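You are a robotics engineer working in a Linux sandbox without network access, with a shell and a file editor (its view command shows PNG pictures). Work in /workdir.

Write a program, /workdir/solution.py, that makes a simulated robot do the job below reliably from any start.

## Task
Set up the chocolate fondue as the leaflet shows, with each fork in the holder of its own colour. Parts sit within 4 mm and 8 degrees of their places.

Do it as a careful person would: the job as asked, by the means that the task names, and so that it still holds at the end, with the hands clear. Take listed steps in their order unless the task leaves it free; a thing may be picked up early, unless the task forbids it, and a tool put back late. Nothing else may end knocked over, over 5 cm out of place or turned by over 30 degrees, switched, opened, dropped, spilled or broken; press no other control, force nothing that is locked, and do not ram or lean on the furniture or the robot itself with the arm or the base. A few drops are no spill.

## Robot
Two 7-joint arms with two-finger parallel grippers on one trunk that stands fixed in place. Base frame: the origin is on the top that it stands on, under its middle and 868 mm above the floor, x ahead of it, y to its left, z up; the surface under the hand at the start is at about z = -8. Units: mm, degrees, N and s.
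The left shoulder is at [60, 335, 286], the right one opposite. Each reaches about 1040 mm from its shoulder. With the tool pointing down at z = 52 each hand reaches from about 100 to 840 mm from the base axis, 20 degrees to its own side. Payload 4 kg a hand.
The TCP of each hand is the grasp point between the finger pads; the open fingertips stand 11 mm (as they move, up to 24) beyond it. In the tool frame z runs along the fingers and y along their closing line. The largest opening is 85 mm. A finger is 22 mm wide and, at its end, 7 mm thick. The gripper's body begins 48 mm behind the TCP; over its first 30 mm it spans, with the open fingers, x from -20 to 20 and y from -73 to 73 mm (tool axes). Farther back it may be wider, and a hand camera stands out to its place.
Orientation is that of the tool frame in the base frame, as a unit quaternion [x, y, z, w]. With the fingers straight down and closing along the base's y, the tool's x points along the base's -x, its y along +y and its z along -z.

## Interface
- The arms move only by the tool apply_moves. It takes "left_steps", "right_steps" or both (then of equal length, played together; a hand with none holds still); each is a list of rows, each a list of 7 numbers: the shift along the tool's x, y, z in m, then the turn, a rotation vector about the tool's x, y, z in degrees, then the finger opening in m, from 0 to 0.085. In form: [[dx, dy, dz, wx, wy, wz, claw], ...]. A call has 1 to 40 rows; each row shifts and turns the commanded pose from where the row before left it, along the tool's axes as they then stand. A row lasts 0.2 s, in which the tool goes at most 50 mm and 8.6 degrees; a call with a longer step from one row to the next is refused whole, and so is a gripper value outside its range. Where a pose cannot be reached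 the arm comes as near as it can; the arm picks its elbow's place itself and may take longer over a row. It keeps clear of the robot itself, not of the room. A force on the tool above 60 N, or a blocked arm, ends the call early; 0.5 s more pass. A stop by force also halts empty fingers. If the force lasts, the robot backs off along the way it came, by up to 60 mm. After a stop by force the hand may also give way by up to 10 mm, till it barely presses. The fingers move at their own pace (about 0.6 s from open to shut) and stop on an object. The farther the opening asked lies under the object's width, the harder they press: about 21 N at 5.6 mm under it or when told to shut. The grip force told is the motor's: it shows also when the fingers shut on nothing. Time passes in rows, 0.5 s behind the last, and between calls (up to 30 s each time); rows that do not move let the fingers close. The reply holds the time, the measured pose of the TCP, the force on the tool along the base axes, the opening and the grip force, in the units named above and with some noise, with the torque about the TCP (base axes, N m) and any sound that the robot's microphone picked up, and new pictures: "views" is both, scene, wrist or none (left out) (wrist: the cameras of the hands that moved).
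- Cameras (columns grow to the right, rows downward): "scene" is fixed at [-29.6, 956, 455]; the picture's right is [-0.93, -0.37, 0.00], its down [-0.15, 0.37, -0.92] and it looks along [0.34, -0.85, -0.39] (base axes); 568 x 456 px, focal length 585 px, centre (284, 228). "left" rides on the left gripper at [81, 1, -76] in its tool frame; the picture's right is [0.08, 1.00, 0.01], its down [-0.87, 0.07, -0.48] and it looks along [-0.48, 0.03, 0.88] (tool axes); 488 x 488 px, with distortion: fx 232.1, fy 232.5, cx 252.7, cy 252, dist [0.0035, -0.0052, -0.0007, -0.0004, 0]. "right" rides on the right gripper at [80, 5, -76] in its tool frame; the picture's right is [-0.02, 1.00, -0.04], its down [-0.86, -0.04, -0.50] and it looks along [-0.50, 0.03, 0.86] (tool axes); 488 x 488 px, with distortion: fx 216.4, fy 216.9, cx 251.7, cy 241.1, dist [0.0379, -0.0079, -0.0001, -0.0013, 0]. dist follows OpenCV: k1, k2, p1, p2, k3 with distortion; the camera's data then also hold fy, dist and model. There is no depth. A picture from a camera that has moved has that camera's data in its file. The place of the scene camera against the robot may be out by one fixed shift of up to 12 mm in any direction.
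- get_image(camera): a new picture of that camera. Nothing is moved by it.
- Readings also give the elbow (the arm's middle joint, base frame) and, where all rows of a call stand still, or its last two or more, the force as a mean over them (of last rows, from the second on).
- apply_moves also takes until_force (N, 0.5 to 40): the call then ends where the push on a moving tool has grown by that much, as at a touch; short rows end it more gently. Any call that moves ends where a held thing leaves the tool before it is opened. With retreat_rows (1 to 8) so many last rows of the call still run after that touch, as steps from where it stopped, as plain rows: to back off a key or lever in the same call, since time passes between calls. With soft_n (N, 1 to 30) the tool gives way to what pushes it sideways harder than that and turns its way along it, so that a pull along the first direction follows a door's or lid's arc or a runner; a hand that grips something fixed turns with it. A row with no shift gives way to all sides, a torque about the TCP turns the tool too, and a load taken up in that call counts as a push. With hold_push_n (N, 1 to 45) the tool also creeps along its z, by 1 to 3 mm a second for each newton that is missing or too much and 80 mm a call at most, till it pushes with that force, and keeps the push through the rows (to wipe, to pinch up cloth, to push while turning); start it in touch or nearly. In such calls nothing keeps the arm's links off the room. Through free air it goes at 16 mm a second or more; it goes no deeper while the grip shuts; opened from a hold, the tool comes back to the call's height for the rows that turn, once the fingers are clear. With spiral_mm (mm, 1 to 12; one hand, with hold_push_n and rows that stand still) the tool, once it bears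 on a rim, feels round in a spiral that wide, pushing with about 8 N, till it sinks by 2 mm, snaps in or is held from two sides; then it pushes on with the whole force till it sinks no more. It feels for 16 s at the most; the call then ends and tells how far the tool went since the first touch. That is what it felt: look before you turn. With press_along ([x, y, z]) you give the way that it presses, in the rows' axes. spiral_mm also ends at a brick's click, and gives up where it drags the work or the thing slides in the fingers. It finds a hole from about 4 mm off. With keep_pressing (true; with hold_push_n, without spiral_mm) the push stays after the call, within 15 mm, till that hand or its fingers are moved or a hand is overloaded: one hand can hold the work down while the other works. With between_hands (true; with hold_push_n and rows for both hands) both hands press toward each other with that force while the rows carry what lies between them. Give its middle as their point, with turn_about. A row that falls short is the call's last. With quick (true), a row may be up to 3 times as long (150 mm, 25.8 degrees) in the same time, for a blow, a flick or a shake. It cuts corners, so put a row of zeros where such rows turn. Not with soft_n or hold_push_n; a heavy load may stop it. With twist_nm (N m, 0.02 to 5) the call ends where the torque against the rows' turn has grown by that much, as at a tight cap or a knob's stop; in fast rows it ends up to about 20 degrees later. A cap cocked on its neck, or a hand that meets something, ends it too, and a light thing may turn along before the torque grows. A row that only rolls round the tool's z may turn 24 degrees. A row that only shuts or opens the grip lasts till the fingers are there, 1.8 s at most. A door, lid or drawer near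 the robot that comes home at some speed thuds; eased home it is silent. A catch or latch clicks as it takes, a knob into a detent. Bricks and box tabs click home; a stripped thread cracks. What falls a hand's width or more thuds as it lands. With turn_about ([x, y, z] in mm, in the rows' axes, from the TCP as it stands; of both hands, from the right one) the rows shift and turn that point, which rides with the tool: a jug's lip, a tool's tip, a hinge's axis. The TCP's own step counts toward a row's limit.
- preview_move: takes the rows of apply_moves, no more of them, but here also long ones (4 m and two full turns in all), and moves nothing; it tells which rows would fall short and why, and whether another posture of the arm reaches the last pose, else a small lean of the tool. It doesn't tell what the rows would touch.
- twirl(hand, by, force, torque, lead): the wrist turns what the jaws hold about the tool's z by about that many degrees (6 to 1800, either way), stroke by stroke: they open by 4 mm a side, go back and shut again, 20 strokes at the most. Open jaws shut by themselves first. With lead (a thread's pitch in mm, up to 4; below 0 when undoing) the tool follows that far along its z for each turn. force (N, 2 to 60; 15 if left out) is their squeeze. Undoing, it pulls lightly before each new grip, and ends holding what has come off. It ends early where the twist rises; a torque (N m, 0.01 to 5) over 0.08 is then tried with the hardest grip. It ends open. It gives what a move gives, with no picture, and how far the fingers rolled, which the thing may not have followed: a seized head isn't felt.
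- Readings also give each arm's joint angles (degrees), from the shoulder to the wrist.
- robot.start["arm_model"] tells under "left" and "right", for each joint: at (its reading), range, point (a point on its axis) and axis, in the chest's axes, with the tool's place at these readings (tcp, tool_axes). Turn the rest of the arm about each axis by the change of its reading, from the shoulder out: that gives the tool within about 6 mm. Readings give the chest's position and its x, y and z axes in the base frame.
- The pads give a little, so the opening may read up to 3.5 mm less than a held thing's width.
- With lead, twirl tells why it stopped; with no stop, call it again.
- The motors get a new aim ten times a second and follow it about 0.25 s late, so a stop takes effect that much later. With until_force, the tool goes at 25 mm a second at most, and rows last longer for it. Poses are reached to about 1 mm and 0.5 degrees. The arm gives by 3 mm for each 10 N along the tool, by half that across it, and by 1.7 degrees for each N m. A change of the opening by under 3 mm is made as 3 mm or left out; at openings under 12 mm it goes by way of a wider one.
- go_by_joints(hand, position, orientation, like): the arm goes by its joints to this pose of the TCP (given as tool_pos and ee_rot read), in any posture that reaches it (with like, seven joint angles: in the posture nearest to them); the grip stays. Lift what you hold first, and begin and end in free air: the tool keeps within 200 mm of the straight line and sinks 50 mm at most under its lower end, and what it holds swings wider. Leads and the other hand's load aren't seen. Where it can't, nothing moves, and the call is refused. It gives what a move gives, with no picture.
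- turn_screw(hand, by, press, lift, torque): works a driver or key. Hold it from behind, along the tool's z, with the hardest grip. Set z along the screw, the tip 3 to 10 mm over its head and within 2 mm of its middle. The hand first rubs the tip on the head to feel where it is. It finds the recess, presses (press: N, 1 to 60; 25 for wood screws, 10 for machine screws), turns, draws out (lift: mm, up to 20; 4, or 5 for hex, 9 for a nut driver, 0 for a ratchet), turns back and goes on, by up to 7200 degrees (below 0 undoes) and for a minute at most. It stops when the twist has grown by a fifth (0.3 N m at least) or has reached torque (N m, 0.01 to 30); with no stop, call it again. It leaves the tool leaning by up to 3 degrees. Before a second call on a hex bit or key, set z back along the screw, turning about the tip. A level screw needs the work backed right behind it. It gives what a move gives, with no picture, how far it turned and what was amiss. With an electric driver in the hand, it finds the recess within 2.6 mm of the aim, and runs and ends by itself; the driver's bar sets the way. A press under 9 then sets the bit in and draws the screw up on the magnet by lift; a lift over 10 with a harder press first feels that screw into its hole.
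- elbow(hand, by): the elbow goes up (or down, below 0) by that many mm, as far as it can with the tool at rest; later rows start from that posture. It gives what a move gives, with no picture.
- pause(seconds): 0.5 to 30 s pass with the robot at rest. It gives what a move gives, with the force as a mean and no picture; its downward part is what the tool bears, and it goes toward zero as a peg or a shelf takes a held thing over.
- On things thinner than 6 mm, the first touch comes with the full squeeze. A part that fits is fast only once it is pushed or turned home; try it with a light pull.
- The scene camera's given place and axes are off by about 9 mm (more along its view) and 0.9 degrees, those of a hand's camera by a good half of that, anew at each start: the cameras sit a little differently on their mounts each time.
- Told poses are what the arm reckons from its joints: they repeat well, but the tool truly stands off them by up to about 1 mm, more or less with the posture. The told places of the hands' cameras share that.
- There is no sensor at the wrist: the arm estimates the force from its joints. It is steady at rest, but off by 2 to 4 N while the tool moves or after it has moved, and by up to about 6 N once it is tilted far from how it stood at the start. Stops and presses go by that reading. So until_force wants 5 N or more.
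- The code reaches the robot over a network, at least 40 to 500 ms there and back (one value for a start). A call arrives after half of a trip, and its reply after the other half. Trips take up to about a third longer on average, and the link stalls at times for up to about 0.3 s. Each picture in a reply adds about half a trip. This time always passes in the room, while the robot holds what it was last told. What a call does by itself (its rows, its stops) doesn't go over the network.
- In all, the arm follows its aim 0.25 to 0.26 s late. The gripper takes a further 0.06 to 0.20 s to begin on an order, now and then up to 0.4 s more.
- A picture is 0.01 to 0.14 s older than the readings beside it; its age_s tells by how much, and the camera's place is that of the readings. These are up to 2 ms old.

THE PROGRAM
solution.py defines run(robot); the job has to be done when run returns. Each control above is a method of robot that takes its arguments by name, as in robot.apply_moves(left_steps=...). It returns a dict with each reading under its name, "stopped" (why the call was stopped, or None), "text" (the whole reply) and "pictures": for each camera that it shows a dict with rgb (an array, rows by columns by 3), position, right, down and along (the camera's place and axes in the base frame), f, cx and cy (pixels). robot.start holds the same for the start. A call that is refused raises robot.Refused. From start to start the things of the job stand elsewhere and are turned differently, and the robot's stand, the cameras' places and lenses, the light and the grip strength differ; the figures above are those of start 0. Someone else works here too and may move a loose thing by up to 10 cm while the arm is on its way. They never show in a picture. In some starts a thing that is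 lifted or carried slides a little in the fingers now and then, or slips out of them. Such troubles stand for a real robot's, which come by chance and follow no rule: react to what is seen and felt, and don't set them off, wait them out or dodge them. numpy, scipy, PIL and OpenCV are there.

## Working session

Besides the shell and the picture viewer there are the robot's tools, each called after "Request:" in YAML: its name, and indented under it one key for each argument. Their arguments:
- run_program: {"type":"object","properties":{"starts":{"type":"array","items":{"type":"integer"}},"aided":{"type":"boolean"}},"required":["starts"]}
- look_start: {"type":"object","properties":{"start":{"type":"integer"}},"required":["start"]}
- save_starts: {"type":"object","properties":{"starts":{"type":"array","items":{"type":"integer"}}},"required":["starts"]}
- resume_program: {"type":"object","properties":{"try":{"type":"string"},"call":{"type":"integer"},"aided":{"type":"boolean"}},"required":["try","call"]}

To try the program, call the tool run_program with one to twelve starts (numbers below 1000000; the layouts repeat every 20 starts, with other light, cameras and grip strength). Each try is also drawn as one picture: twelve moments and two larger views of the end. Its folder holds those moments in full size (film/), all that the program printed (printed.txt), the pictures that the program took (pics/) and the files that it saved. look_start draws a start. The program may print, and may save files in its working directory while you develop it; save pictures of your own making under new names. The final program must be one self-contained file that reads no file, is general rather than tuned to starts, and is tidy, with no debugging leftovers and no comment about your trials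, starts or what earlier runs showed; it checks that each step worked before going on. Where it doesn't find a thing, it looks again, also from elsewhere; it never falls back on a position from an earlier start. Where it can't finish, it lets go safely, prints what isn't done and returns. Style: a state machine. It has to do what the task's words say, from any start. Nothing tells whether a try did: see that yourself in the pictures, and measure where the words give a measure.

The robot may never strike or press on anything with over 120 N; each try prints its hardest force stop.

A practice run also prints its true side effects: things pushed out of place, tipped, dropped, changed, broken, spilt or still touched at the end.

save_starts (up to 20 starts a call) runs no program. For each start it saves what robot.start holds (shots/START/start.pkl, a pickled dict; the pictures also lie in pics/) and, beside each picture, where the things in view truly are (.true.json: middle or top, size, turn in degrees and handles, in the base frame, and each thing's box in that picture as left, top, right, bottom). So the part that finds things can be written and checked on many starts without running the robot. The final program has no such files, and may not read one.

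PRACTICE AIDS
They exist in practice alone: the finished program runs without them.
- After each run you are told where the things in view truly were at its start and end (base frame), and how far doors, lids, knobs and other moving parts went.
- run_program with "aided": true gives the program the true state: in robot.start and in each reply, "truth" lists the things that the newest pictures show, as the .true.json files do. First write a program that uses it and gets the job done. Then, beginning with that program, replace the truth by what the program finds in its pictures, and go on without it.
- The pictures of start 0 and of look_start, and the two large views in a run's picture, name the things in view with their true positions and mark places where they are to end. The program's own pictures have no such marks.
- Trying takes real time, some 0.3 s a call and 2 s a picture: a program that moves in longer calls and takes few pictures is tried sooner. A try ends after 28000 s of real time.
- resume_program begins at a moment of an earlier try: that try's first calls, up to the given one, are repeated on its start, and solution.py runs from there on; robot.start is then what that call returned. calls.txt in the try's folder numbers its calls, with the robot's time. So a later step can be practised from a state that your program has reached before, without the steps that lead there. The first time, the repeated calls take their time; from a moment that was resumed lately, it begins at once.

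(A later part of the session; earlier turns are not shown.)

```bash
cd /workdir && cat src/45_calib* src/50_arm* src/60_plan*
```

```text
# ---------------------------------------------------------------- the granite as a calibration target

def find_granite(view, level):
    """Rough pose of the speckled slab in one picture, or None."""
    step = 1.5
    points = grid(Pose(np.array([*view.pose.p[:2], level])), 330, 330, step)
    seen = view.sample(view.clear, points) > 0.99
    shade = np.log(view.sample(view.grey, points) + 12)
    detail = blur(shade, 0.8) - blur(shade, 2.5)
    speckle = np.minimum(*[blur(np.abs(np.gradient(detail, axis=a)), 3) for a in (0, 1)])
    speckle = speckle * cv2.erode(np.uint8(seen), np.ones((15, 15), np.uint8))
    speckle = ramp(speckle / np.quantile(speckle, 0.96), 0.25, 0.6)[::2, ::2].astype(np.float32)
    best, found = 0.6, None
    for yaw in np.arange(-180, 0, 3.0):
        local = np.abs(grid(Pose(np.zeros(3), spin(-yaw)), 180, 180, 2 * step)[..., :2])
        inside = (local < SLAB_HALF).all(-1)
        border = (local < SLAB_HALF + 18).all(-1) & ~inside
        score = cv2.filter2D(speckle, -1, np.float32(inside / inside.sum() - border / border.sum()))
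        at = np.unravel_index(score.argmax(), score.shape)
        if score[at] > best:
            best, found = score[at], Pose(points[::2, ::2][at], spin(yaw))
    return found


def match_patches(reference, image, spots, half, search):
    """Where the patches of `reference` round the spots lie in `image`; NaN where unsure."""
    found = np.full((len(spots), 2), np.nan)
    for k, (x, y) in enumerate(spots):
        patch = reference[y - half:y + half + 1, x - half:x + half + 1]
        if patch.min() <= 0 or patch.std() < 0.15 * patch.mean():
            continue
        x0, y0 = max(x - half - search, 0), max(y - half - search, 0)
        score = cv2.matchTemplate(image[y0:y + half + search + 1, x0:x + half + search + 1], patch,
                                  cv2.TM_CCOEFF_NORMED)
        _, best, _, (i, j) = cv2.minMaxLoc(score)
        if best > 0.7 and 0 < i < score.shape[1] - 1 and 0 < j < score.shape[0] - 1:
            found[k] = x0 + half + i + peak(*score[j, i - 1:i + 2]), y0 + half + j + peak(*score[j - 1:j + 2, i])
    return found


def peak(before, top, after):
    """Offset of a parabola's top from the middle one of three samples."""
    return 0.5 * (before - after) / np.minimum(before - 2 * top + after, -1e-6)


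class SlabPicture:
    """The slab's top as seen from straight above, on a fixed grid."""
    STEP, HALF = 0.7, 12

    def __init__(self, pose):
        self.pose = pose
        self.points = grid(pose, *(SLAB_HALF + 22), self.STEP)
        rim = int(36 / self.STEP)
        rows, columns = self.points.shape[:2]
        self.spots = np.array([(x, y) for x in range(rim, columns - rim, 20) for y in range(rim, rows - rim, 20)])

    def of(self, view):
        return view.sample(view.grey, self.points) * (view.sample(view.clear, self.points) > 0.99)

    def place(self, spots):
        return self.points[0, 0] + self.STEP * spots @ self.pose.R[:, :2].T

    def track(self, reference, view, search):
        """Pixels of the view that show the reference's spots."""
        return view.project(self.place(match_patches(reference, self.of(view), self.spots, self.HALF, search)))


def calibrate(views, slab):
    """Finds the camera's true mounting and the slab's height, so that all views agree on the speckles.

    Returns (mounting, each view's own small correction, height), or None if too little was matched.
    """
    mounting, own, level = np.zeros(6), np.zeros((len(views), 6)), slab.p[2]
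    for search in (30, 6, 3):
        sheet = SlabPicture(Pose(np.array([*slab.p[:2], level]), slab.R))
        reference = sheet.of(views[0])
        pixels = [views[0].project(sheet.place(sheet.spots))] + [sheet.track(reference, v, search) for v in views[1:]]
        rays = np.array([v.rays(p) for v, p in zip(views, pixels)])
        rays = rays[:, np.isfinite(rays[..., 0]).sum(0) >= 3]
        seen = np.isfinite(rays[..., 0])
        if (seen.sum(1) >= 15).sum() < 4:
            return None
        rays = np.nan_to_num(rays, nan=1.0)
        slack = OWN_ERROR * (1e-3 if search > 6 else 1)

        def misfit(x):
            for view, extra in zip(views, x[7:].reshape(-1, 6)):
                view.mount(x[:6] + extra * slack)
            hits = np.array([v.on_level(r, x[6]) for v, r in zip(views, rays)])
            weight = (800 * seen / np.array([norm(h - v.pose.p) for v, h in zip(views, hits)]))[..., None]
            mean = (hits * weight ** 2).sum(0) / (weight ** 2).sum(0)
            apart = ((hits - mean) * weight)[seen][:, :2].ravel()
            return np.concatenate([soften(apart), x[:3] / 8, x[3:6] / 0.6, x[7:]])

        x = least_squares(misfit, np.concatenate([mounting, [level], (own / slack).ravel()]), max_nfev=15).x
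        mounting, level, own = x[:6], x[6], x[7:].reshape(-1, 6) * slack
        if np.median(np.abs(misfit(x))) > 2:
            return None
    return mounting, own, level


def soften(residual):
    """Makes large residuals count less than their square."""
    return residual / (1 + (residual / 2) ** 2) ** 0.25


def white_balance(views, slab):
    """Gains that make the granite grey."""
    points = grid(slab, 85, 65, 2.0)
    mean = sum((v.sample(v.rgb, points) * v.sample(v.clear, points)[..., None]).sum((0, 1)) for v in views)
    return mean.mean() / mean
# ---------------------------------------------------------------- the arms

TOUCH = 7.0


class Trouble(Exception):
    """A step did not work."""


def pose_of(stance):
    """The pose of a stance: x, y, z, yaw, tilt and roll, where the yaw counts whole turns of the wrist too."""
    return Pose(stance[:3], frame(*stance[3:]))


def sweep(stances, speed=30.0, rate=7.0):
    """Poses along straight lines through the stances, at most `speed` mm and `rate` degrees apart."""
    poses = []
    for a, b in zip(stances, stances[1:]):
        count = int(np.ceil(max(norm(b[:3] - a[:3]) / speed, np.abs(b[3:] - a[3:]).sum() / rate)))
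        poses += [pose_of(a + (b - a) * (k + 1) / count) for k in range(count)]
    return poses


class Arm:
    UPPER_ARM, FOREARM, WRIST = 421.0, 314.5, 310.0
    CORNERS = np.array([[0, 75, -50], [0, -75, -50], [100, 0, -95], [82, 0, -155], [-60, 0, -100],
                        [46, 0, -310], [-46, 0, -310], [0, 46, -310], [0, -46, -310]])

    def __init__(self, link, name):
        self.link, self.name = link, name
        self.side = 1 if name == "left" else -1
        self.shoulder = np.array([60.0, 335.0 * self.side, 286.0])
        self.opening = 85.0
        self.mounting, self.white = np.zeros(6), np.ones(3)

    def reading(self, key):
        return np.array(self.link.reply[f"{self.name}_{key}"], float)

    @property
    def tool(self):
        return Pose(self.reading("tool_pos"), Rotation.from_quat(self.reading("ee_rot")).as_matrix())

    @property
    def gap(self):
        return float(self.reading("finger_gap"))

    @property
    def stance(self):
        return self.stance_at(self.tool, self.reading("joint angles")[6])

    def stance_at(self, tool, wrist_roll=0.0):
        return np.r_[tool.p, angles(tool.R, self.bearing(tool) - 180 - self.side * wrist_roll)]

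    def bearing(self, tool):
        wrist = tool.p - self.WRIST * tool.axis - self.shoulder
        return np.degrees(np.arctan2(wrist[1], wrist[0]))

    def ease(self, tool):
        """How far the arm is from its joint limits and from the other arm's column, roughly in degrees."""
        wrist = tool.p - self.WRIST * tool.axis - self.shoulder
        out, span = np.hypot(*wrist[:2]), norm(wrist)
        bend = (span ** 2 - self.UPPER_ARM ** 2 - self.FOREARM ** 2) / (2 * self.UPPER_ARM * self.FOREARM)
        if abs(bend) >= 1 or out < 110:
            return -90.0
        bend = np.arccos(bend)
        slope = np.arctan2(wrist[2], out) - np.arctan2(self.UPPER_ARM * np.sin(bend),
                                                       self.UPPER_ARM * np.cos(bend) + self.FOREARM)
        bearing = self.bearing(tool)
        forearm = polar(np.cos(slope), bearing, np.sin(slope))
        hinge = unit(np.cross(forearm, tool.axis))
        pitch, twist, roll = np.degrees(np.arccos(np.clip(
            [forearm @ tool.axis, hinge @ polar(1, bearing + 90), -hinge @ tool.R[:, 1]], -1, 1)))
        bend = np.degrees(bend)
        room = norm(tool(self.CORNERS)[:, :2] - self.shoulder[:2] * (1, -1)).min() - 90
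        return min(2 * (145 - bend), bend - 20, 117 - pitch, pitch - 12, 80 - twist, 0.6 * (172 - roll), 0.7 * room)

    def rows(self, poses):
        steps = [a.inverse() @ b for a, b in zip([self.tool] + poses, poses)]
        return {f"{self.name}_steps": np.array([[*s.p / 1000, *rotvec(s.R), self.opening / 1000] for s in steps]).tolist()}

    def can_follow(self, stances):
        """Whether the arm could go through the stances.  Nothing is moved."""
        if min(map(self.ease, sweep(stances))) < -15:
            return False
        poses = sweep([self.stance] + stances, 400, 60)
        return "fall short" not in self.link.ask("preview_move", **self.rows(poses))["text"]

    def follow(self, poses, still=1, views="none", **options):
        """Runs the tool through the poses.  Returns why the robot stopped early, or None."""
        poses = poses + [poses[-1] if poses else self.tool] * still
        while poses:
            batch, poses = poses[:40], poses[40:]
            reply = self.link.call("apply_moves", **self.rows(batch), views="none" if poses else views, **options)
            if reply["stopped"]:
                return reply["stopped"]
            if not options and (norm(self.tool.p - batch[-1].p) > 8 or norm(rotvec(self.tool.R.T @ batch[-1].R)) > 3):
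                raise Trouble(f"the {self.name} arm did not get where it was sent")
        return None

    def travel(self, stances, **options):
        """A move through free air."""
        stopped = self.follow(sweep([self.stance] + stances), **options)
        if stopped:
            raise Trouble(stopped)

    def move(self, goal, speed, **options):
        """A straight move to a pose nearby.  Returns why it stopped early, or None."""
        start = self.stance
        return self.follow(sweep([start, np.r_[goal.p, angles(goal.R, start[3])]], speed), **options)

    def feel_to(self, goal, speed):
        """Moves toward the goal till something is in the way.  Returns how far short of it the tool is."""
        for _ in range(4):
            before = self.tool.p
            if not self.move(goal, speed, until_force=TOUCH) or norm(self.tool.p - before) < 2:
                break
        return norm(self.tool.p - goal.p)

    def set_fingers(self, opening):
        self.opening = float(np.clip(opening, 0, 85))
        self.follow([], still=2)

    def unwind(self, tool):
        """Goes to a pose in free air with the elbow upright."""
        bearing = self.bearing(tool)
        like = [-self.side * bearing, 15, 0, 85, 0, 80, self.side * (bearing - 180 - self.stance_at(tool)[3])]
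        self.link.call("go_by_joints", hand=self.name, position=tool.p.tolist(), like=[float(a) for a in like],
                       orientation=Rotation.from_matrix(tool.R).as_quat().tolist())

    def look(self):
        self.follow([], views="wrist")
        if self.name not in self.link.reply["pictures"]:
            raise Trouble(f"the {self.name} camera gave no picture")
        view = View(self.link.reply["pictures"][self.name], self.tool, self.gap)
        view.adjust(self.mounting, self.white)
        return view


class Link:
    """The robot and its newest readings."""

    def __init__(self, robot):
        self.robot, self.reply = robot, robot.start

    def ask(self, control, **arguments):
        try:
            return getattr(self.robot, control)(**arguments)
        except self.robot.Refused as refusal:
            raise Trouble(f"the robot refused {control}: {refusal}") from None

    def call(self, control, **arguments):
        self.reply = self.ask(control, **arguments)
        return self.reply
# ---------------------------------------------------------------- planning

RELEASE_PLAY = 12.0


def hand_points(gap):
    """Points on the hand in tool axes: (the pads, the rest of the fingers, the body)."""
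    fingers = finger_bodies(gap)
    return np.concatenate(fingers[:2]), np.concatenate(fingers[2:]), np.concatenate(PALM + BEHIND_PALM)


class Terrain:
    """The height of everything on the table, as maps that are grown by several margins."""
    CORNER, CELL, SHAPE = np.array([-50.0, -750.0]), 1.5, (520, 1000)
    MARGINS = (1.5, 3, 6, 9, 15, 24)

    def __init__(self, ground, items):
        heights = ground.copy()
        for item in items:
            points = item.surface()
            np.maximum.at(heights, self.cells(points), points[:, 2])
        self.maps, done = [], 0
        for margin in self.MARGINS:
            size = 2 * round((margin - done) / self.CELL) + 1
            heights = cv2.dilate(heights, cv2.getStructuringElement(cv2.MORPH_ELLIPSE, (size, size)))
            self.maps.append(heights + margin)
            done = margin

    @classmethod
    def cells(cls, points):
        index = np.clip(np.round((points[:, :2] - cls.CORNER) / cls.CELL).astype(int), 0, np.array(cls.SHAPE) - 1)
        return index[:, 0], index[:, 1]

    @classmethod
    def points(cls):
        index = np.stack(np.indices(cls.SHAPE), -1)
        return np.concatenate([cls.CORNER + cls.CELL * index, 0 * index[..., :1]], -1)

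    def clearance(self, points):
        """The widest of the margins that the points keep from everything beside and below them."""
        cells, kept = self.cells(points), 0.0
        for margin, heights in zip(self.MARGINS, self.maps):
            if (points[:, 2] < heights[cells]).any():
                break
            kept = margin
        return kept

    def lift_needed(self, points):
        """How much higher the points must be to keep the widest margin."""
        return float((self.maps[-1][self.cells(points)] - points[:, 2]).max())


def standing_grasps(kind):
    """Ways to hold a part that is about upright: (cost, the tool's pose in the part's axes)."""
    grip = kind.grip
    for yaw in around(48):
        wall = grip.offset * frame(yaw)[:, 1]
        if any((t.x or t.y) and norm(wall[:2] - (t.x, t.y)) < t.radius + 22 for t in kind.tubes):
            continue
        for tilt in range(-40, 41, 5):
            R, aside = frame(yaw, tilt), np.clip(0.25 * tilt, -7, 7)
            for rank, tip in enumerate(grip.tips):
                touch = wall + (tip + (PAD_HALF_WIDTH - abs(aside)) * np.sin(np.radians(abs(tilt)))) * UP
                yield 2 * rank, Pose(touch - R @ [aside, 0, tip_reach(grip.width)], R)


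def lying_grasps(kind):
    """Ways to hold a fallen part with the corners of the pads, which reach a little beyond its axis."""
    grip = kind.grip
    for yaw, tilt in product(around(12), range(-170, 181, 10)):
        R, a = frame(yaw, tilt), np.radians(tilt)
        for (rank, height), beyond in product(enumerate(grip.lying), np.minimum(11, grip.width / 2 + np.array([5, -2, -3.2]))):
            inset = beyond / (abs(np.sin(a)) + abs(np.cos(a)))
            touch = [np.copysign(PAD_HALF_WIDTH - inset, -np.sin(2 * a)), 0, tip_reach(grip.width) - inset]
            yield rank + 40 / beyond, Pose(height * UP - R @ touch, R)


def strain(arm, tool):
    """A cost that is zero where the arm reaches straight down with ease, and endless where it does not reach."""
    _, tilt, roll = angles(tool.R)
    if abs(tilt) > 62 or abs(roll) > 30:
        return np.inf
    ease = min(arm.ease(tool), arm.ease(tool.moved(70 * UP)))
    slant = 0.003 * tilt ** 2 + 0.005 * max(tilt, 0) ** 2 + 0.01 * roll ** 2
    return np.inf if ease < 2 else slant + 0.02 * max(0, 22 - ease) ** 2


def crowding(terrain, tool, hand):
    """A cost for the hand's nearness to things, endless where it would touch them."""
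    pads, fingers, body = (terrain.clearance(tool(points)) for points in hand)
    return 12 / pads + 30 / fingers + 60 / body if pads and fingers >= 3 and body >= 3 else np.inf


@dataclass
class Plan:
    """How one arm takes an item to its place."""
    cost: float
    arm: Arm
    item: Item
    held: Pose      # the tool, in the part's axes
    opening: float
    place: Pose     # where the part is to end


def resting_places(base, kind, held, lean):
    """Poses on the board, standing or lying along it, in which a part that is held so can be set down."""
    tilt = np.degrees(np.arctan2(held.R[2, 0], held.R[2, 2])) + 180
    places = []
    for yaw, side in product((0, 180) if lean else around(12), {lean, -lean}):
        R = frame(base.pose.yaw + yaw, wrap(tilt + side)) @ held.R.T
        raised = kind.grip.width / 2 if lean else kind.height / 2
        for x, y in product((-390, -300, -240, 240, 300, 360), (-70, -10, 50, 110)):
            spot = base.pose(np.array([x, y, -SLAB_THICKNESS]) * base.size)
            places.append(Pose(spot + raised * UP - kind.height / 2 * R[:, 2], R))
    return places


def best_place(arm, terrain, held, targets, hand):
    """Of the part's poses that will do, the best for a tool at `held` in the part's axes: (cost, pose)."""
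    best = np.inf, None
    for cost, k in sorted((strain(arm, target @ held), k) for k, target in enumerate(targets)):
        if cost >= best[0]:
            break
        cost += crowding(terrain, (targets[k] @ held).moved(6 * UP), hand)
        if cost < best[0]:
            best = cost, targets[k]
    return best


def plan_grasps(arm, item, terrain, targets, failed):
    """Some cheap and different ways to pick the item up and to set it down at one of `targets(arm, held)`."""
    grip, options = item.kind.grip, []
    for cost, held in (standing_grasps if item.pose.lean < 45 else lying_grasps)(item.kind):
        pick = item.pose @ held
        cost += strain(arm, pick)
        if cost < np.inf:
            cost += sum(8 for other in failed if norm(rotvec(other.R.T @ pick.R)) < 25)
            options += [(cost + extra, held, min(grip.width + spare, 85)) for spare, extra in ((24, 0), (13, 3), (7, 14))]
    hands = {opening: hand_points(opening) for opening in {o[2] for o in options}}
    picks = [(cost + crowding(terrain, item.pose @ held, hands[opening]), held, opening)
             for cost, held, opening in options]
    plans, releasing = [], hand_points(grip.width + RELEASE_PLAY)
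    for cost, held, opening in sorted(picks, key=lambda o: o[0]):
        if cost == np.inf or len(plans) == 12:
            break
        if all(norm(rotvec(plan.held.R.T @ held.R)) > 12 for plan in plans):
            more, target = best_place(arm, terrain, held, targets(arm, held), releasing)
            if target:
                plans.append(Plan(cost + more, arm, item, held, opening, target))
    return plans


def route(arm, terrain, start, goal, body, floor):
    """Stances that take the tool up, across and down to the goal, with all of `body` above the floor."""
    def crossing(via):
        flat = [np.r_[s[:2], 0, s[3:]] for s in (start, via, goal)]
        level = max(max(terrain.lift_needed(points), floor - points[:, 2].min())
                    for points in (pose(body) for pose in [pose_of(flat[0])] + sweep(flat, 25)))
        stances = [np.r_[s[:2], max(s[2], level), s[3:]] for s in (start, via, goal)]
        ease = min((arm.ease(pose) for pose in sweep(stances, 25)), default=90)
        return 30 * max(0, 8 - ease), level + 0.3 * (via[0] - middle[0]), stances

    middle = (start + goal) / 2
    ways = [crossing(middle)]
    if ways[0][0] > 0:
        ways += [crossing(np.r_[middle[:3] + (ahead, 0, 0), start[3:] + share * (goal[3:] - start[3:])])
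                 for ahead in (0, 50, 110) for share in (0, 0.5, 1)]
    return min(ways, key=lambda way: way[0] + way[1])[2] + [goal]
```

```bash
cd /workdir && cat src/70_scene* && sed -n 1,270p src/80_task.py
```

```text
# ---------------------------------------------------------------- what is known of the table

def camera_at(eye, yaw, tilt):
    R = frame(yaw, tilt)
    return Pose(np.asarray(eye, float) - R @ CAMERA_IN_TOOL, R)


def looking_at(point, distance, yaw, tilt):
    """A tool pose from which the camera sees the point just clear of the fingers."""
    return camera_at(point - distance * frame(yaw, tilt) @ polar(1, 105)[[0, 2, 1]], yaw, tilt)


class Base:
    """The granite base as one hand's camera has measured it."""

    def __init__(self, views, slab):
        found = {}
        for colour in COLOURS:
            holder = Kind("holder", BASE.tubes[:1], [(colour, 36, 5, 10, 0.6), (colour, 20, 0, 9, 0.4),
                                                     (colour, 36, 15, 20, -0.7)])
            score, found[colour] = candidates(holder, views, slab.p, (150, 150), 1)[0]
            if score < 0.4:
                raise Trouble(f"the {colour} holder is not in sight")
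        seen = np.array([found[c] for c in COLOURS])
        middle = seen.mean(0)
        ahead = np.sign((found["blue"] + found["green"] - 2 * middle) @ slab.R[:, 0])
        axes = slab.R @ np.diag([ahead, ahead, 1])
        local = (seen - middle) @ axes
        spots = np.sign(local) * np.abs(HOLDER_SPOTS[0])
        match = (local @ [1, 1j, 0]) @ (spots @ [1, -1j, 0]) / (spots ** 2).sum()
        rough = Pose(middle, axes @ spin(np.degrees(np.angle(match))))
        fits = [fit(BASE.scaled(abs(match)), rough @ Pose(np.zeros(3), spin(half_turn)), views,
                    (3, 3, 0.1, 0, 0, 2), (2, 1.2, 1), growth=0.03) for half_turn in (0, 180)]
        if fits[0].support < max(0.6, fits[1].support):
            raise Trouble("the base does not look as the leaflet shows")
        self.pose, self.size = Pose(fits[0].pose.p, spin(fits[0].pose.yaw)), abs(match) * fits[0].growth
        self.holders = dict(zip(COLOURS, spots))
        sheets = np.array([SlabPicture(self.pose).of(v) for v in views])
        sheets = np.ma.masked_equal(sheets, 0)
        self.speckles = np.float32(np.ma.median(sheets * 128 / sheets.mean((1, 2), keepdims=True), 0).filled(0))

    def seen_in(self, view, search=8):
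        """The base's pose according to one view, from its speckles; None if too few of them show."""
        pose = self.pose
        for reach in (search, 3):
            sheet = SlabPicture(pose)
            pixels = sheet.track(self.speckles, view, reach)
            good = np.isfinite(pixels[:, 0])
            if good.sum() < 10:
                return None
            rays, spots = view.rays(pixels[good]), pose.inverse()(sheet.place(sheet.spots[good]))

            def misfit(x):
                moved = pose.nudged(np.r_[x[:3], 0, 0, x[3]])
                apart = (view.on_level(rays, moved.p[2]) - moved(spots))[:, :2].ravel()
                return np.r_[soften(apart / 0.25), (moved.p[2] - self.pose.p[2]) / 0.3]

            result = least_squares(misfit, np.zeros(4))
            pose = pose.nudged(np.r_[result.x[:3], 0, 0, result.x[3]])
        return pose if np.median(np.abs(result.fun)) < 1.5 else None

    def anchor(self, view):
        """Corrects a view's place by where it shows the base."""
        view.pose = self.pose @ (self.seen_in(view) or self.pose).inverse() @ view.pose
        return view

    @property
    def board_level(self):
        return self.pose.p[2] - SLAB_THICKNESS * self.size

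    def ground(self):
        """Heights of the table, the board and the slab, with room left for what stands round the board."""
        x, y, _ = np.moveaxis(self.pose.inverse()(Terrain.points()), -1, 0) / self.size
        beside, behind = np.abs(x - BOARD_MIDDLE[0]) - BOARD_HALF[0], y - BOARD_MIDDLE[1] - BOARD_HALF[1]
        on_board = (beside < 0) & (np.abs(y - BOARD_MIDDLE[1]) < BOARD_HALF[1])
        heights = np.where(on_board, 0, -BOARD_THICKNESS)
        heights = np.where((np.abs(x) < 134) & (np.abs(y) < 84), SLAB_THICKNESS, heights)
        heights = np.where((x < 0) & (beside > 39) & (y > 0), 42, heights)
        heights = np.where((x < 0) & (beside > 110), 85, heights)
        heights = np.where((behind > 15) & (x < 290), np.minimum(1.9 * (behind - 15), 270), heights)
        return np.float32(self.board_level + heights * self.size)


def find_glass(views, base):
    """The drinking glass that stands beyond the board's left end."""
    beyond = base.pose(np.array([-520, 0, -SLAB_THICKNESS * base.size]))
    (_, point), kind = max(((candidates(kind, views, beyond, (160, 70), 1)[0], kind) for kind in GLASSES),
                           key=lambda found: found[0][0])
    return Item(kind, Pose(point))
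# ---------------------------------------------------------------- the job

@dataclass
class Step:
    """One part to be put in its place."""
    name: str
    kind: Kind
    spot: np.ndarray        # where its origin ends, in the base's axes at the nominal size
    entry: float            # how far above that it first meets its seat
    placed: Item = None
    tries: int = 0          # how often it has been let go in its place
    rests: int = 0          # how often it has been set down on the way
    failed: list = field(default_factory=list)      # tool poses at which picking it up went wrong


def leaflet_steps(base):
    steps = [("burner cup", CUP, 0 * UP, 5), ("fuel tub", TUB, 3 * UP, 23), ("flame ring", FLAME, 25 * UP, 12)]
    steps += [(f"leg {k + 1}", LEG, spot, 15) for k, spot in enumerate(SOCKET_SPOTS[[2, 0, 1]])]
    steps += [("pot ring", RING, 86.5 * UP, 13), ("pot", POT, 80 * UP, 14)]
    steps += [(f"{c} fork", FORKS[c], base.holders[c], 39) for c in sorted(COLOURS, key=lambda c: base.holders[c][0])]
    return [Step(name, kind.scaled(base.size), spot * base.size, entry * base.size) for name, kind, spot, entry in steps]


class Fondue:
    """The state machine.  Each state does one thing, checks it, and returns the next state."""
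    MOST_SETBACKS, MOST_TRIES, MOST_AUDITS = 25, 5, 4
    ZONES = {"left": 330.0, "middle": 0.0, "right": -300.0}     # along the board, from the base

    def __init__(self, robot):
        self.link = Link(robot)
        self.arms = {name: Arm(self.link, name) for name in ("left", "right")}
        self.arm = None         # the arm at work; the other one is parked
        self.slab = None        # rough pose of the granite
        self.bases = {}         # the base as each hand's camera has measured it
        self.steps, self.loose, self.glass = [], [], []
        self.step = self.plan = self.target = None
        self.direct = True      # whether the plan ends in the part's place, or only at a rest on the board
        self.grasped = self.in_hand = None      # the carried part in tool axes: as taken, and as last seen
        self.second_go = False  # whether the carried part has already met with trouble
        self.setbacks = self.audits = 0

    def run(self):
        state = self.find_base
        while state:
            try:
                state = state()
            except Trouble as trouble:
                print(f"{self.step.name if self.step else 'looking round'}: {trouble}")
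                self.setbacks += 1
                if state == self.finish:
                    break
                state = self.recover
            if state and self.setbacks >= self.MOST_SETBACKS:
                state = self.finish
        left_over = [step.name for step in self.steps if not step.placed] if self.steps else ["everything"]
        print("Not done: " + ", ".join(left_over) if left_over else "The fondue is set up.")

    # -- getting about

    @property
    def base(self):
        return self.bases.get(self.arm.name) or self.bases["left"]

    def parts(self):
        return self.loose + [step.placed for step in self.steps if step.placed]

    def things(self):
        base = self.base
        fittings = Item(BOARD_FITTINGS.scaled(base.size), base.pose.moved(-SLAB_THICKNESS * base.size * UP))
        return [Item(BASE.scaled(base.size), base.pose), fittings, *self.glass, *self.parts()]

    def terrain(self, without=None):
        return Terrain(self.base.ground(), [thing for thing in self.things() if thing is not without])

    def way(self, terrain, start, goal, load=None):
        """A route that stays above every loose part which someone could have pushed into it."""
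        line = np.linspace(start[:2], goal[:2], 20)
        tops = [item.top for item in self.loose if norm(line - item.pose.p[:2]).min() < 220]
        body = np.concatenate([*hand_points(85)] + ([load.surface(5)] if load else []))
        return route(self.arm, terrain, start, goal, body, max(tops, default=0) + 12)

    def fly(self, goal):
        arm = self.arm
        if self.bases:
            arm.travel(self.way(self.terrain(), arm.stance, arm.stance_at(goal)), still=2)
        else:
            arm.travel([arm.stance_at(goal)], still=2)

    def bring(self, goal):
        """Flies with the part in the fingers."""
        arm, load = self.arm, Item(self.step.kind, self.in_hand)
        arm.travel(self.way(self.terrain(), arm.stance, arm.stance_at(goal), load), still=2)

    def look_from(self, goal):
        self.fly(goal)
        return self.arm.look()

    def park(self):
        side = self.arm.side
        self.arm.unwind(Pose(np.array([150, 800, 420.0]), frame(-100)) if side > 0
                        else Pose(np.array([330, -620, 370.0]), frame(-170)))

    def stand_by(self):
        """Brings the working arm into an easy posture high over its side of the board."""
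        side = self.arm.side
        tool = Pose(np.array([340, 130 + 230 * side, 370.0]), frame(-165 if side > 0 else -140))
        if self.arm.tool.p[2] < 360:
            self.fly(tool)
        self.arm.unwind(tool)

    def take_over(self, arm):
        if arm is not self.arm:
            self.stand_by()
            self.park()
            self.arm = arm
            self.stand_by()
        elif abs(arm.reading("joint angles")[2]) > 60:
            self.stand_by()

    # -- looking

    def confirm(self, item, views, spread=(2, 2, 0.5, 1, 1, 2)):
        """An item's pose as the views show it; False if it is not about where it was, None if they do not tell."""
        kind, others = item.kind, [thing for thing in self.things() if thing is not item]
        found = fit(kind, item.pose, views, spread, others=others)
        if kind.tips_over and item.pose.lean < 10:
            rim = Pose(item.pose(HOLDER_HEIGHT * UP))
            starts = [rim.nudged(np.r_[0, 0, 0, lean]) @ rim.inverse() @ item.pose for lean in (0 * UP, *polar(3.5, around(6)))]
            found = max([found] + [fit(kind, start, views, (1.5, 1.5, 0.3, 3, 3, 0), (5, 3, 2, 1.2), others, pivot=rim)
                                   for start in starts], key=lambda other: other.support)
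        if found.count < 30:
            return None
        if kind.period > 120 and len(views) > 2:
            found.pose = turned_to_key(kind, found.pose, views)
        return found.pose if convincing(kind, found, views) else False

    def missing(self):
        """The kinds of the parts that are still needed and whose place is not known."""
        kinds = [step.kind for step in self.steps if not step.placed]
        for item in self.loose:
            kinds.pop([kind.name for kind in kinds].index(item.kind.name))
        return kinds

    def scan(self, zone, again):
        """Looks at one zone of the board from several sides and brings the list of loose parts up to date."""
        middle = self.base.pose.p[1] + self.ZONES[zone]
        if zone != "middle":
            self.take_over(self.arms[zone])
        self.arm.opening = 85
        height, yaw = (280 if zone == "left" else 330) + 25 * again, -90 - 25 * again
        spots = [(380, -120), (250, -120), (250, 10), (380, 10), (380, 140), (250, 140)]
        views = [self.look_from(camera_at([x + 25 * again, middle + y, height], yaw, -10)) for x, y in spots]
        centre = np.array([320, middle, self.base.board_level])
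        for item in [i for i in self.loose if abs(i.pose.p[1] - middle) < 200]:
            if self.confirm(item, views) is False:
                self.loose.remove(item)
        for kind in self.missing():
            found = self.find_standing(kind, views, centre, 200)
            if found:
                self.loose.append(Item(kind, found.pose))
        if zone == "left":
            self.glass = [find_glass(views, self.base)]
        return views, centre

    def find_standing(self, kind, views, centre, half):
        """The fit of a part of this kind that stands round `centre` or on the base and is not yet known, or None."""
        base = self.base
        levels = base.board_level + np.array([0, BLOCK_HEIGHT if kind.name == RING.name else -BOARD_THICKNESS]) * base.size
        spots = [spot for z in levels for spot in candidates(kind, views, [*centre[:2], z], (half, half), 5)]
        spots += candidates(kind, views, base.pose.p, (90, 135), 3)
        spots += [candidates(kind, views, base.pose(step.spot), (15, 15), 1)[0]
                  for step in self.steps if step.kind.name == kind.name and (step.tries or step is self.step)]
        known, ground = [thing for thing in self.things() if thing.kind.name == kind.name], base.ground()
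        for score, point in sorted(spots, key=lambda spot: -spot[0]):
            buried = point[2] < ground[Terrain.cells(point[None])][0] - 14
            if score > kind.least[0] and not buried and all(norm(item.pose.p - point) > 12 for item in known):
                found = settle(kind, point, views, self.things())
                if convincing(kind, found, views) and all(norm((i.pose.p - found.pose.p)[:2]) > 10 for i in known):
                    return found
        return None

    def find_fallen(self, kind, views, centre, half):
        """The likeliest fit of a part of this kind in any posture round `centre`."""
        base = self.base
        ground = base.ground()
        for arm in self.arms.values():
            ground[norm(Terrain.points()[..., :2] - arm.shoulder[:2]) < 85] = 300
        space = np.concatenate([grid(Pose(np.array([*centre[:2], base.board_level + z])), half, half, 4).reshape(-1, 3)
                                for z in range(-8, 130, 6)])
        holders = Item(Kind("holders", BASE.tubes[:4]).scaled(base.size), base.pose)
        return fit_fallen(kind, views, space[space[:, 2] > ground[Terrain.cells(space)]], [holders, *self.parts()], ground)

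    def look_round(self, point, floor):
        """Close views of a point from four sides, with the hand above the floor."""
        terrain, hand = self.terrain(), np.concatenate(hand_points(70))
        stations = [looking_at(point, 170, yaw + 7 * self.setbacks, 12) for yaw in around(7)]
        stations = [tool.moved(max(0, terrain.lift_needed(tool(hand)), floor - tool(hand)[:, 2].min()) * UP)
                    for tool in stations]
        self.take_over(max(self.arms.values(),
                           key=lambda arm: min(sorted(map(arm.ease, stations))[-4], 12) + (arm is self.arm)))
        arm = self.arm
        arm.opening = 85
        stations = [tool for tool in sorted(stations, key=arm.ease)[-4:] if arm.ease(tool) > 2]
        return [self.look_from(tool) for tool in sorted(stations, key=lambda tool: arm.stance_at(tool)[3])]

    def inspect(self, item):
        """Looks closely at a loose item that is in doubt.  Corrects its pose, or strikes it off."""
        views = self.look_round(item.middle, item.top + 15)
        self.loose.remove(item)
        if len(views) >= 3:
            found = self.find_standing(item.kind, views, item.middle, 130)
            if not found or found.support < 0.7:
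                fallen = self.find_fallen(item.kind, views, item.middle, 110)
                found = fallen if fallen.support > (found.support + 0.1 if found else 0.48) else found
            if found:
                vague = found.pose.lean > 45 and found.lead < (0.03 if found.support > 0.75 else 0.12)
                self.loose.append(Item(item.kind, found.pose, item.inspections + 1, vague))

    def in_place(self, step, pose):
        off = self.base.pose.inverse() @ pose
        turned = abs(wrap(off.yaw, step.kind.period)) if step.kind.period > 90 else 0
        half_way = step.kind.height / 2 * UP
        middle_off = norm(off(half_way) - step.spot - half_way) if step.tries < self.MOST_TRIES else 0
        return max(norm(off.p - step.spot), middle_off) < 3.4 + 0.1 * step.tries and max(off.lean, turned) < 6.5

    def measure(self, step, views):
        """Measures a part that has been placed.  If it is off its place or not seen there, it counts as loose again."""
        item = step.placed
        pose = self.confirm(item, views, (2, 2, 2, 2, 2, 3))
        item.pose = pose or item.pose
        if not (pose and self.in_place(step, pose)):
            step.placed = None
            self.loose.append(item)
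        return bool(pose)

    def holding(self):
        return 0.3 * self.step.kind.grip.width < self.arm.gap < self.step.kind.grip.width + 3.5

    def check_hold(self, view, slide=0.0):
        """Makes sure that the part is still in the fingers, and measures how it sits there now.

        `slide` is how far it may have slid down in them.
        """
        if not self.holding():
            raise Trouble("it slipped out of the fingers")
        kind, tool = self.step.kind, view.tool
        found = fit(kind, tool @ self.grasped, [view], kind.grip.play, pivot=tool)
        if slide:
            slid = fit(kind, (tool @ self.in_hand).moved(-slide * UP), [view], kind.grip.play, pivot=tool)
            if slid.support > max(found.support + 0.12, kind.least[1]) and slid.count > 25:
                found, self.grasped = slid, tool.inverse() @ slid.pose
        if found.support >= kind.least[1]:
            self.in_hand = tool.inverse() @ found.pose

    # -- states

    def find_base(self):
        for self.arm in (self.arms["right"], self.arms["left"]):
            self.arm.travel([np.r_[self.arm.tool.p[:2], 360, self.arm.stance[3:]]])
            self.park()
        self.stand_by()
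        for x, y in ((290, 60), (330, -60), (350, 200), (420, 60)):
            self.slab = find_granite(self.look_from(camera_at([x, y, 380], -110, -15)), 22.0)
            if self.slab:
                return self.measure_base
        raise Trouble("the granite base is not in sight")

    def measure_base(self):
        """Calibrates the working arm's camera on the granite, and measures the base with it."""
        arm = self.arm
```

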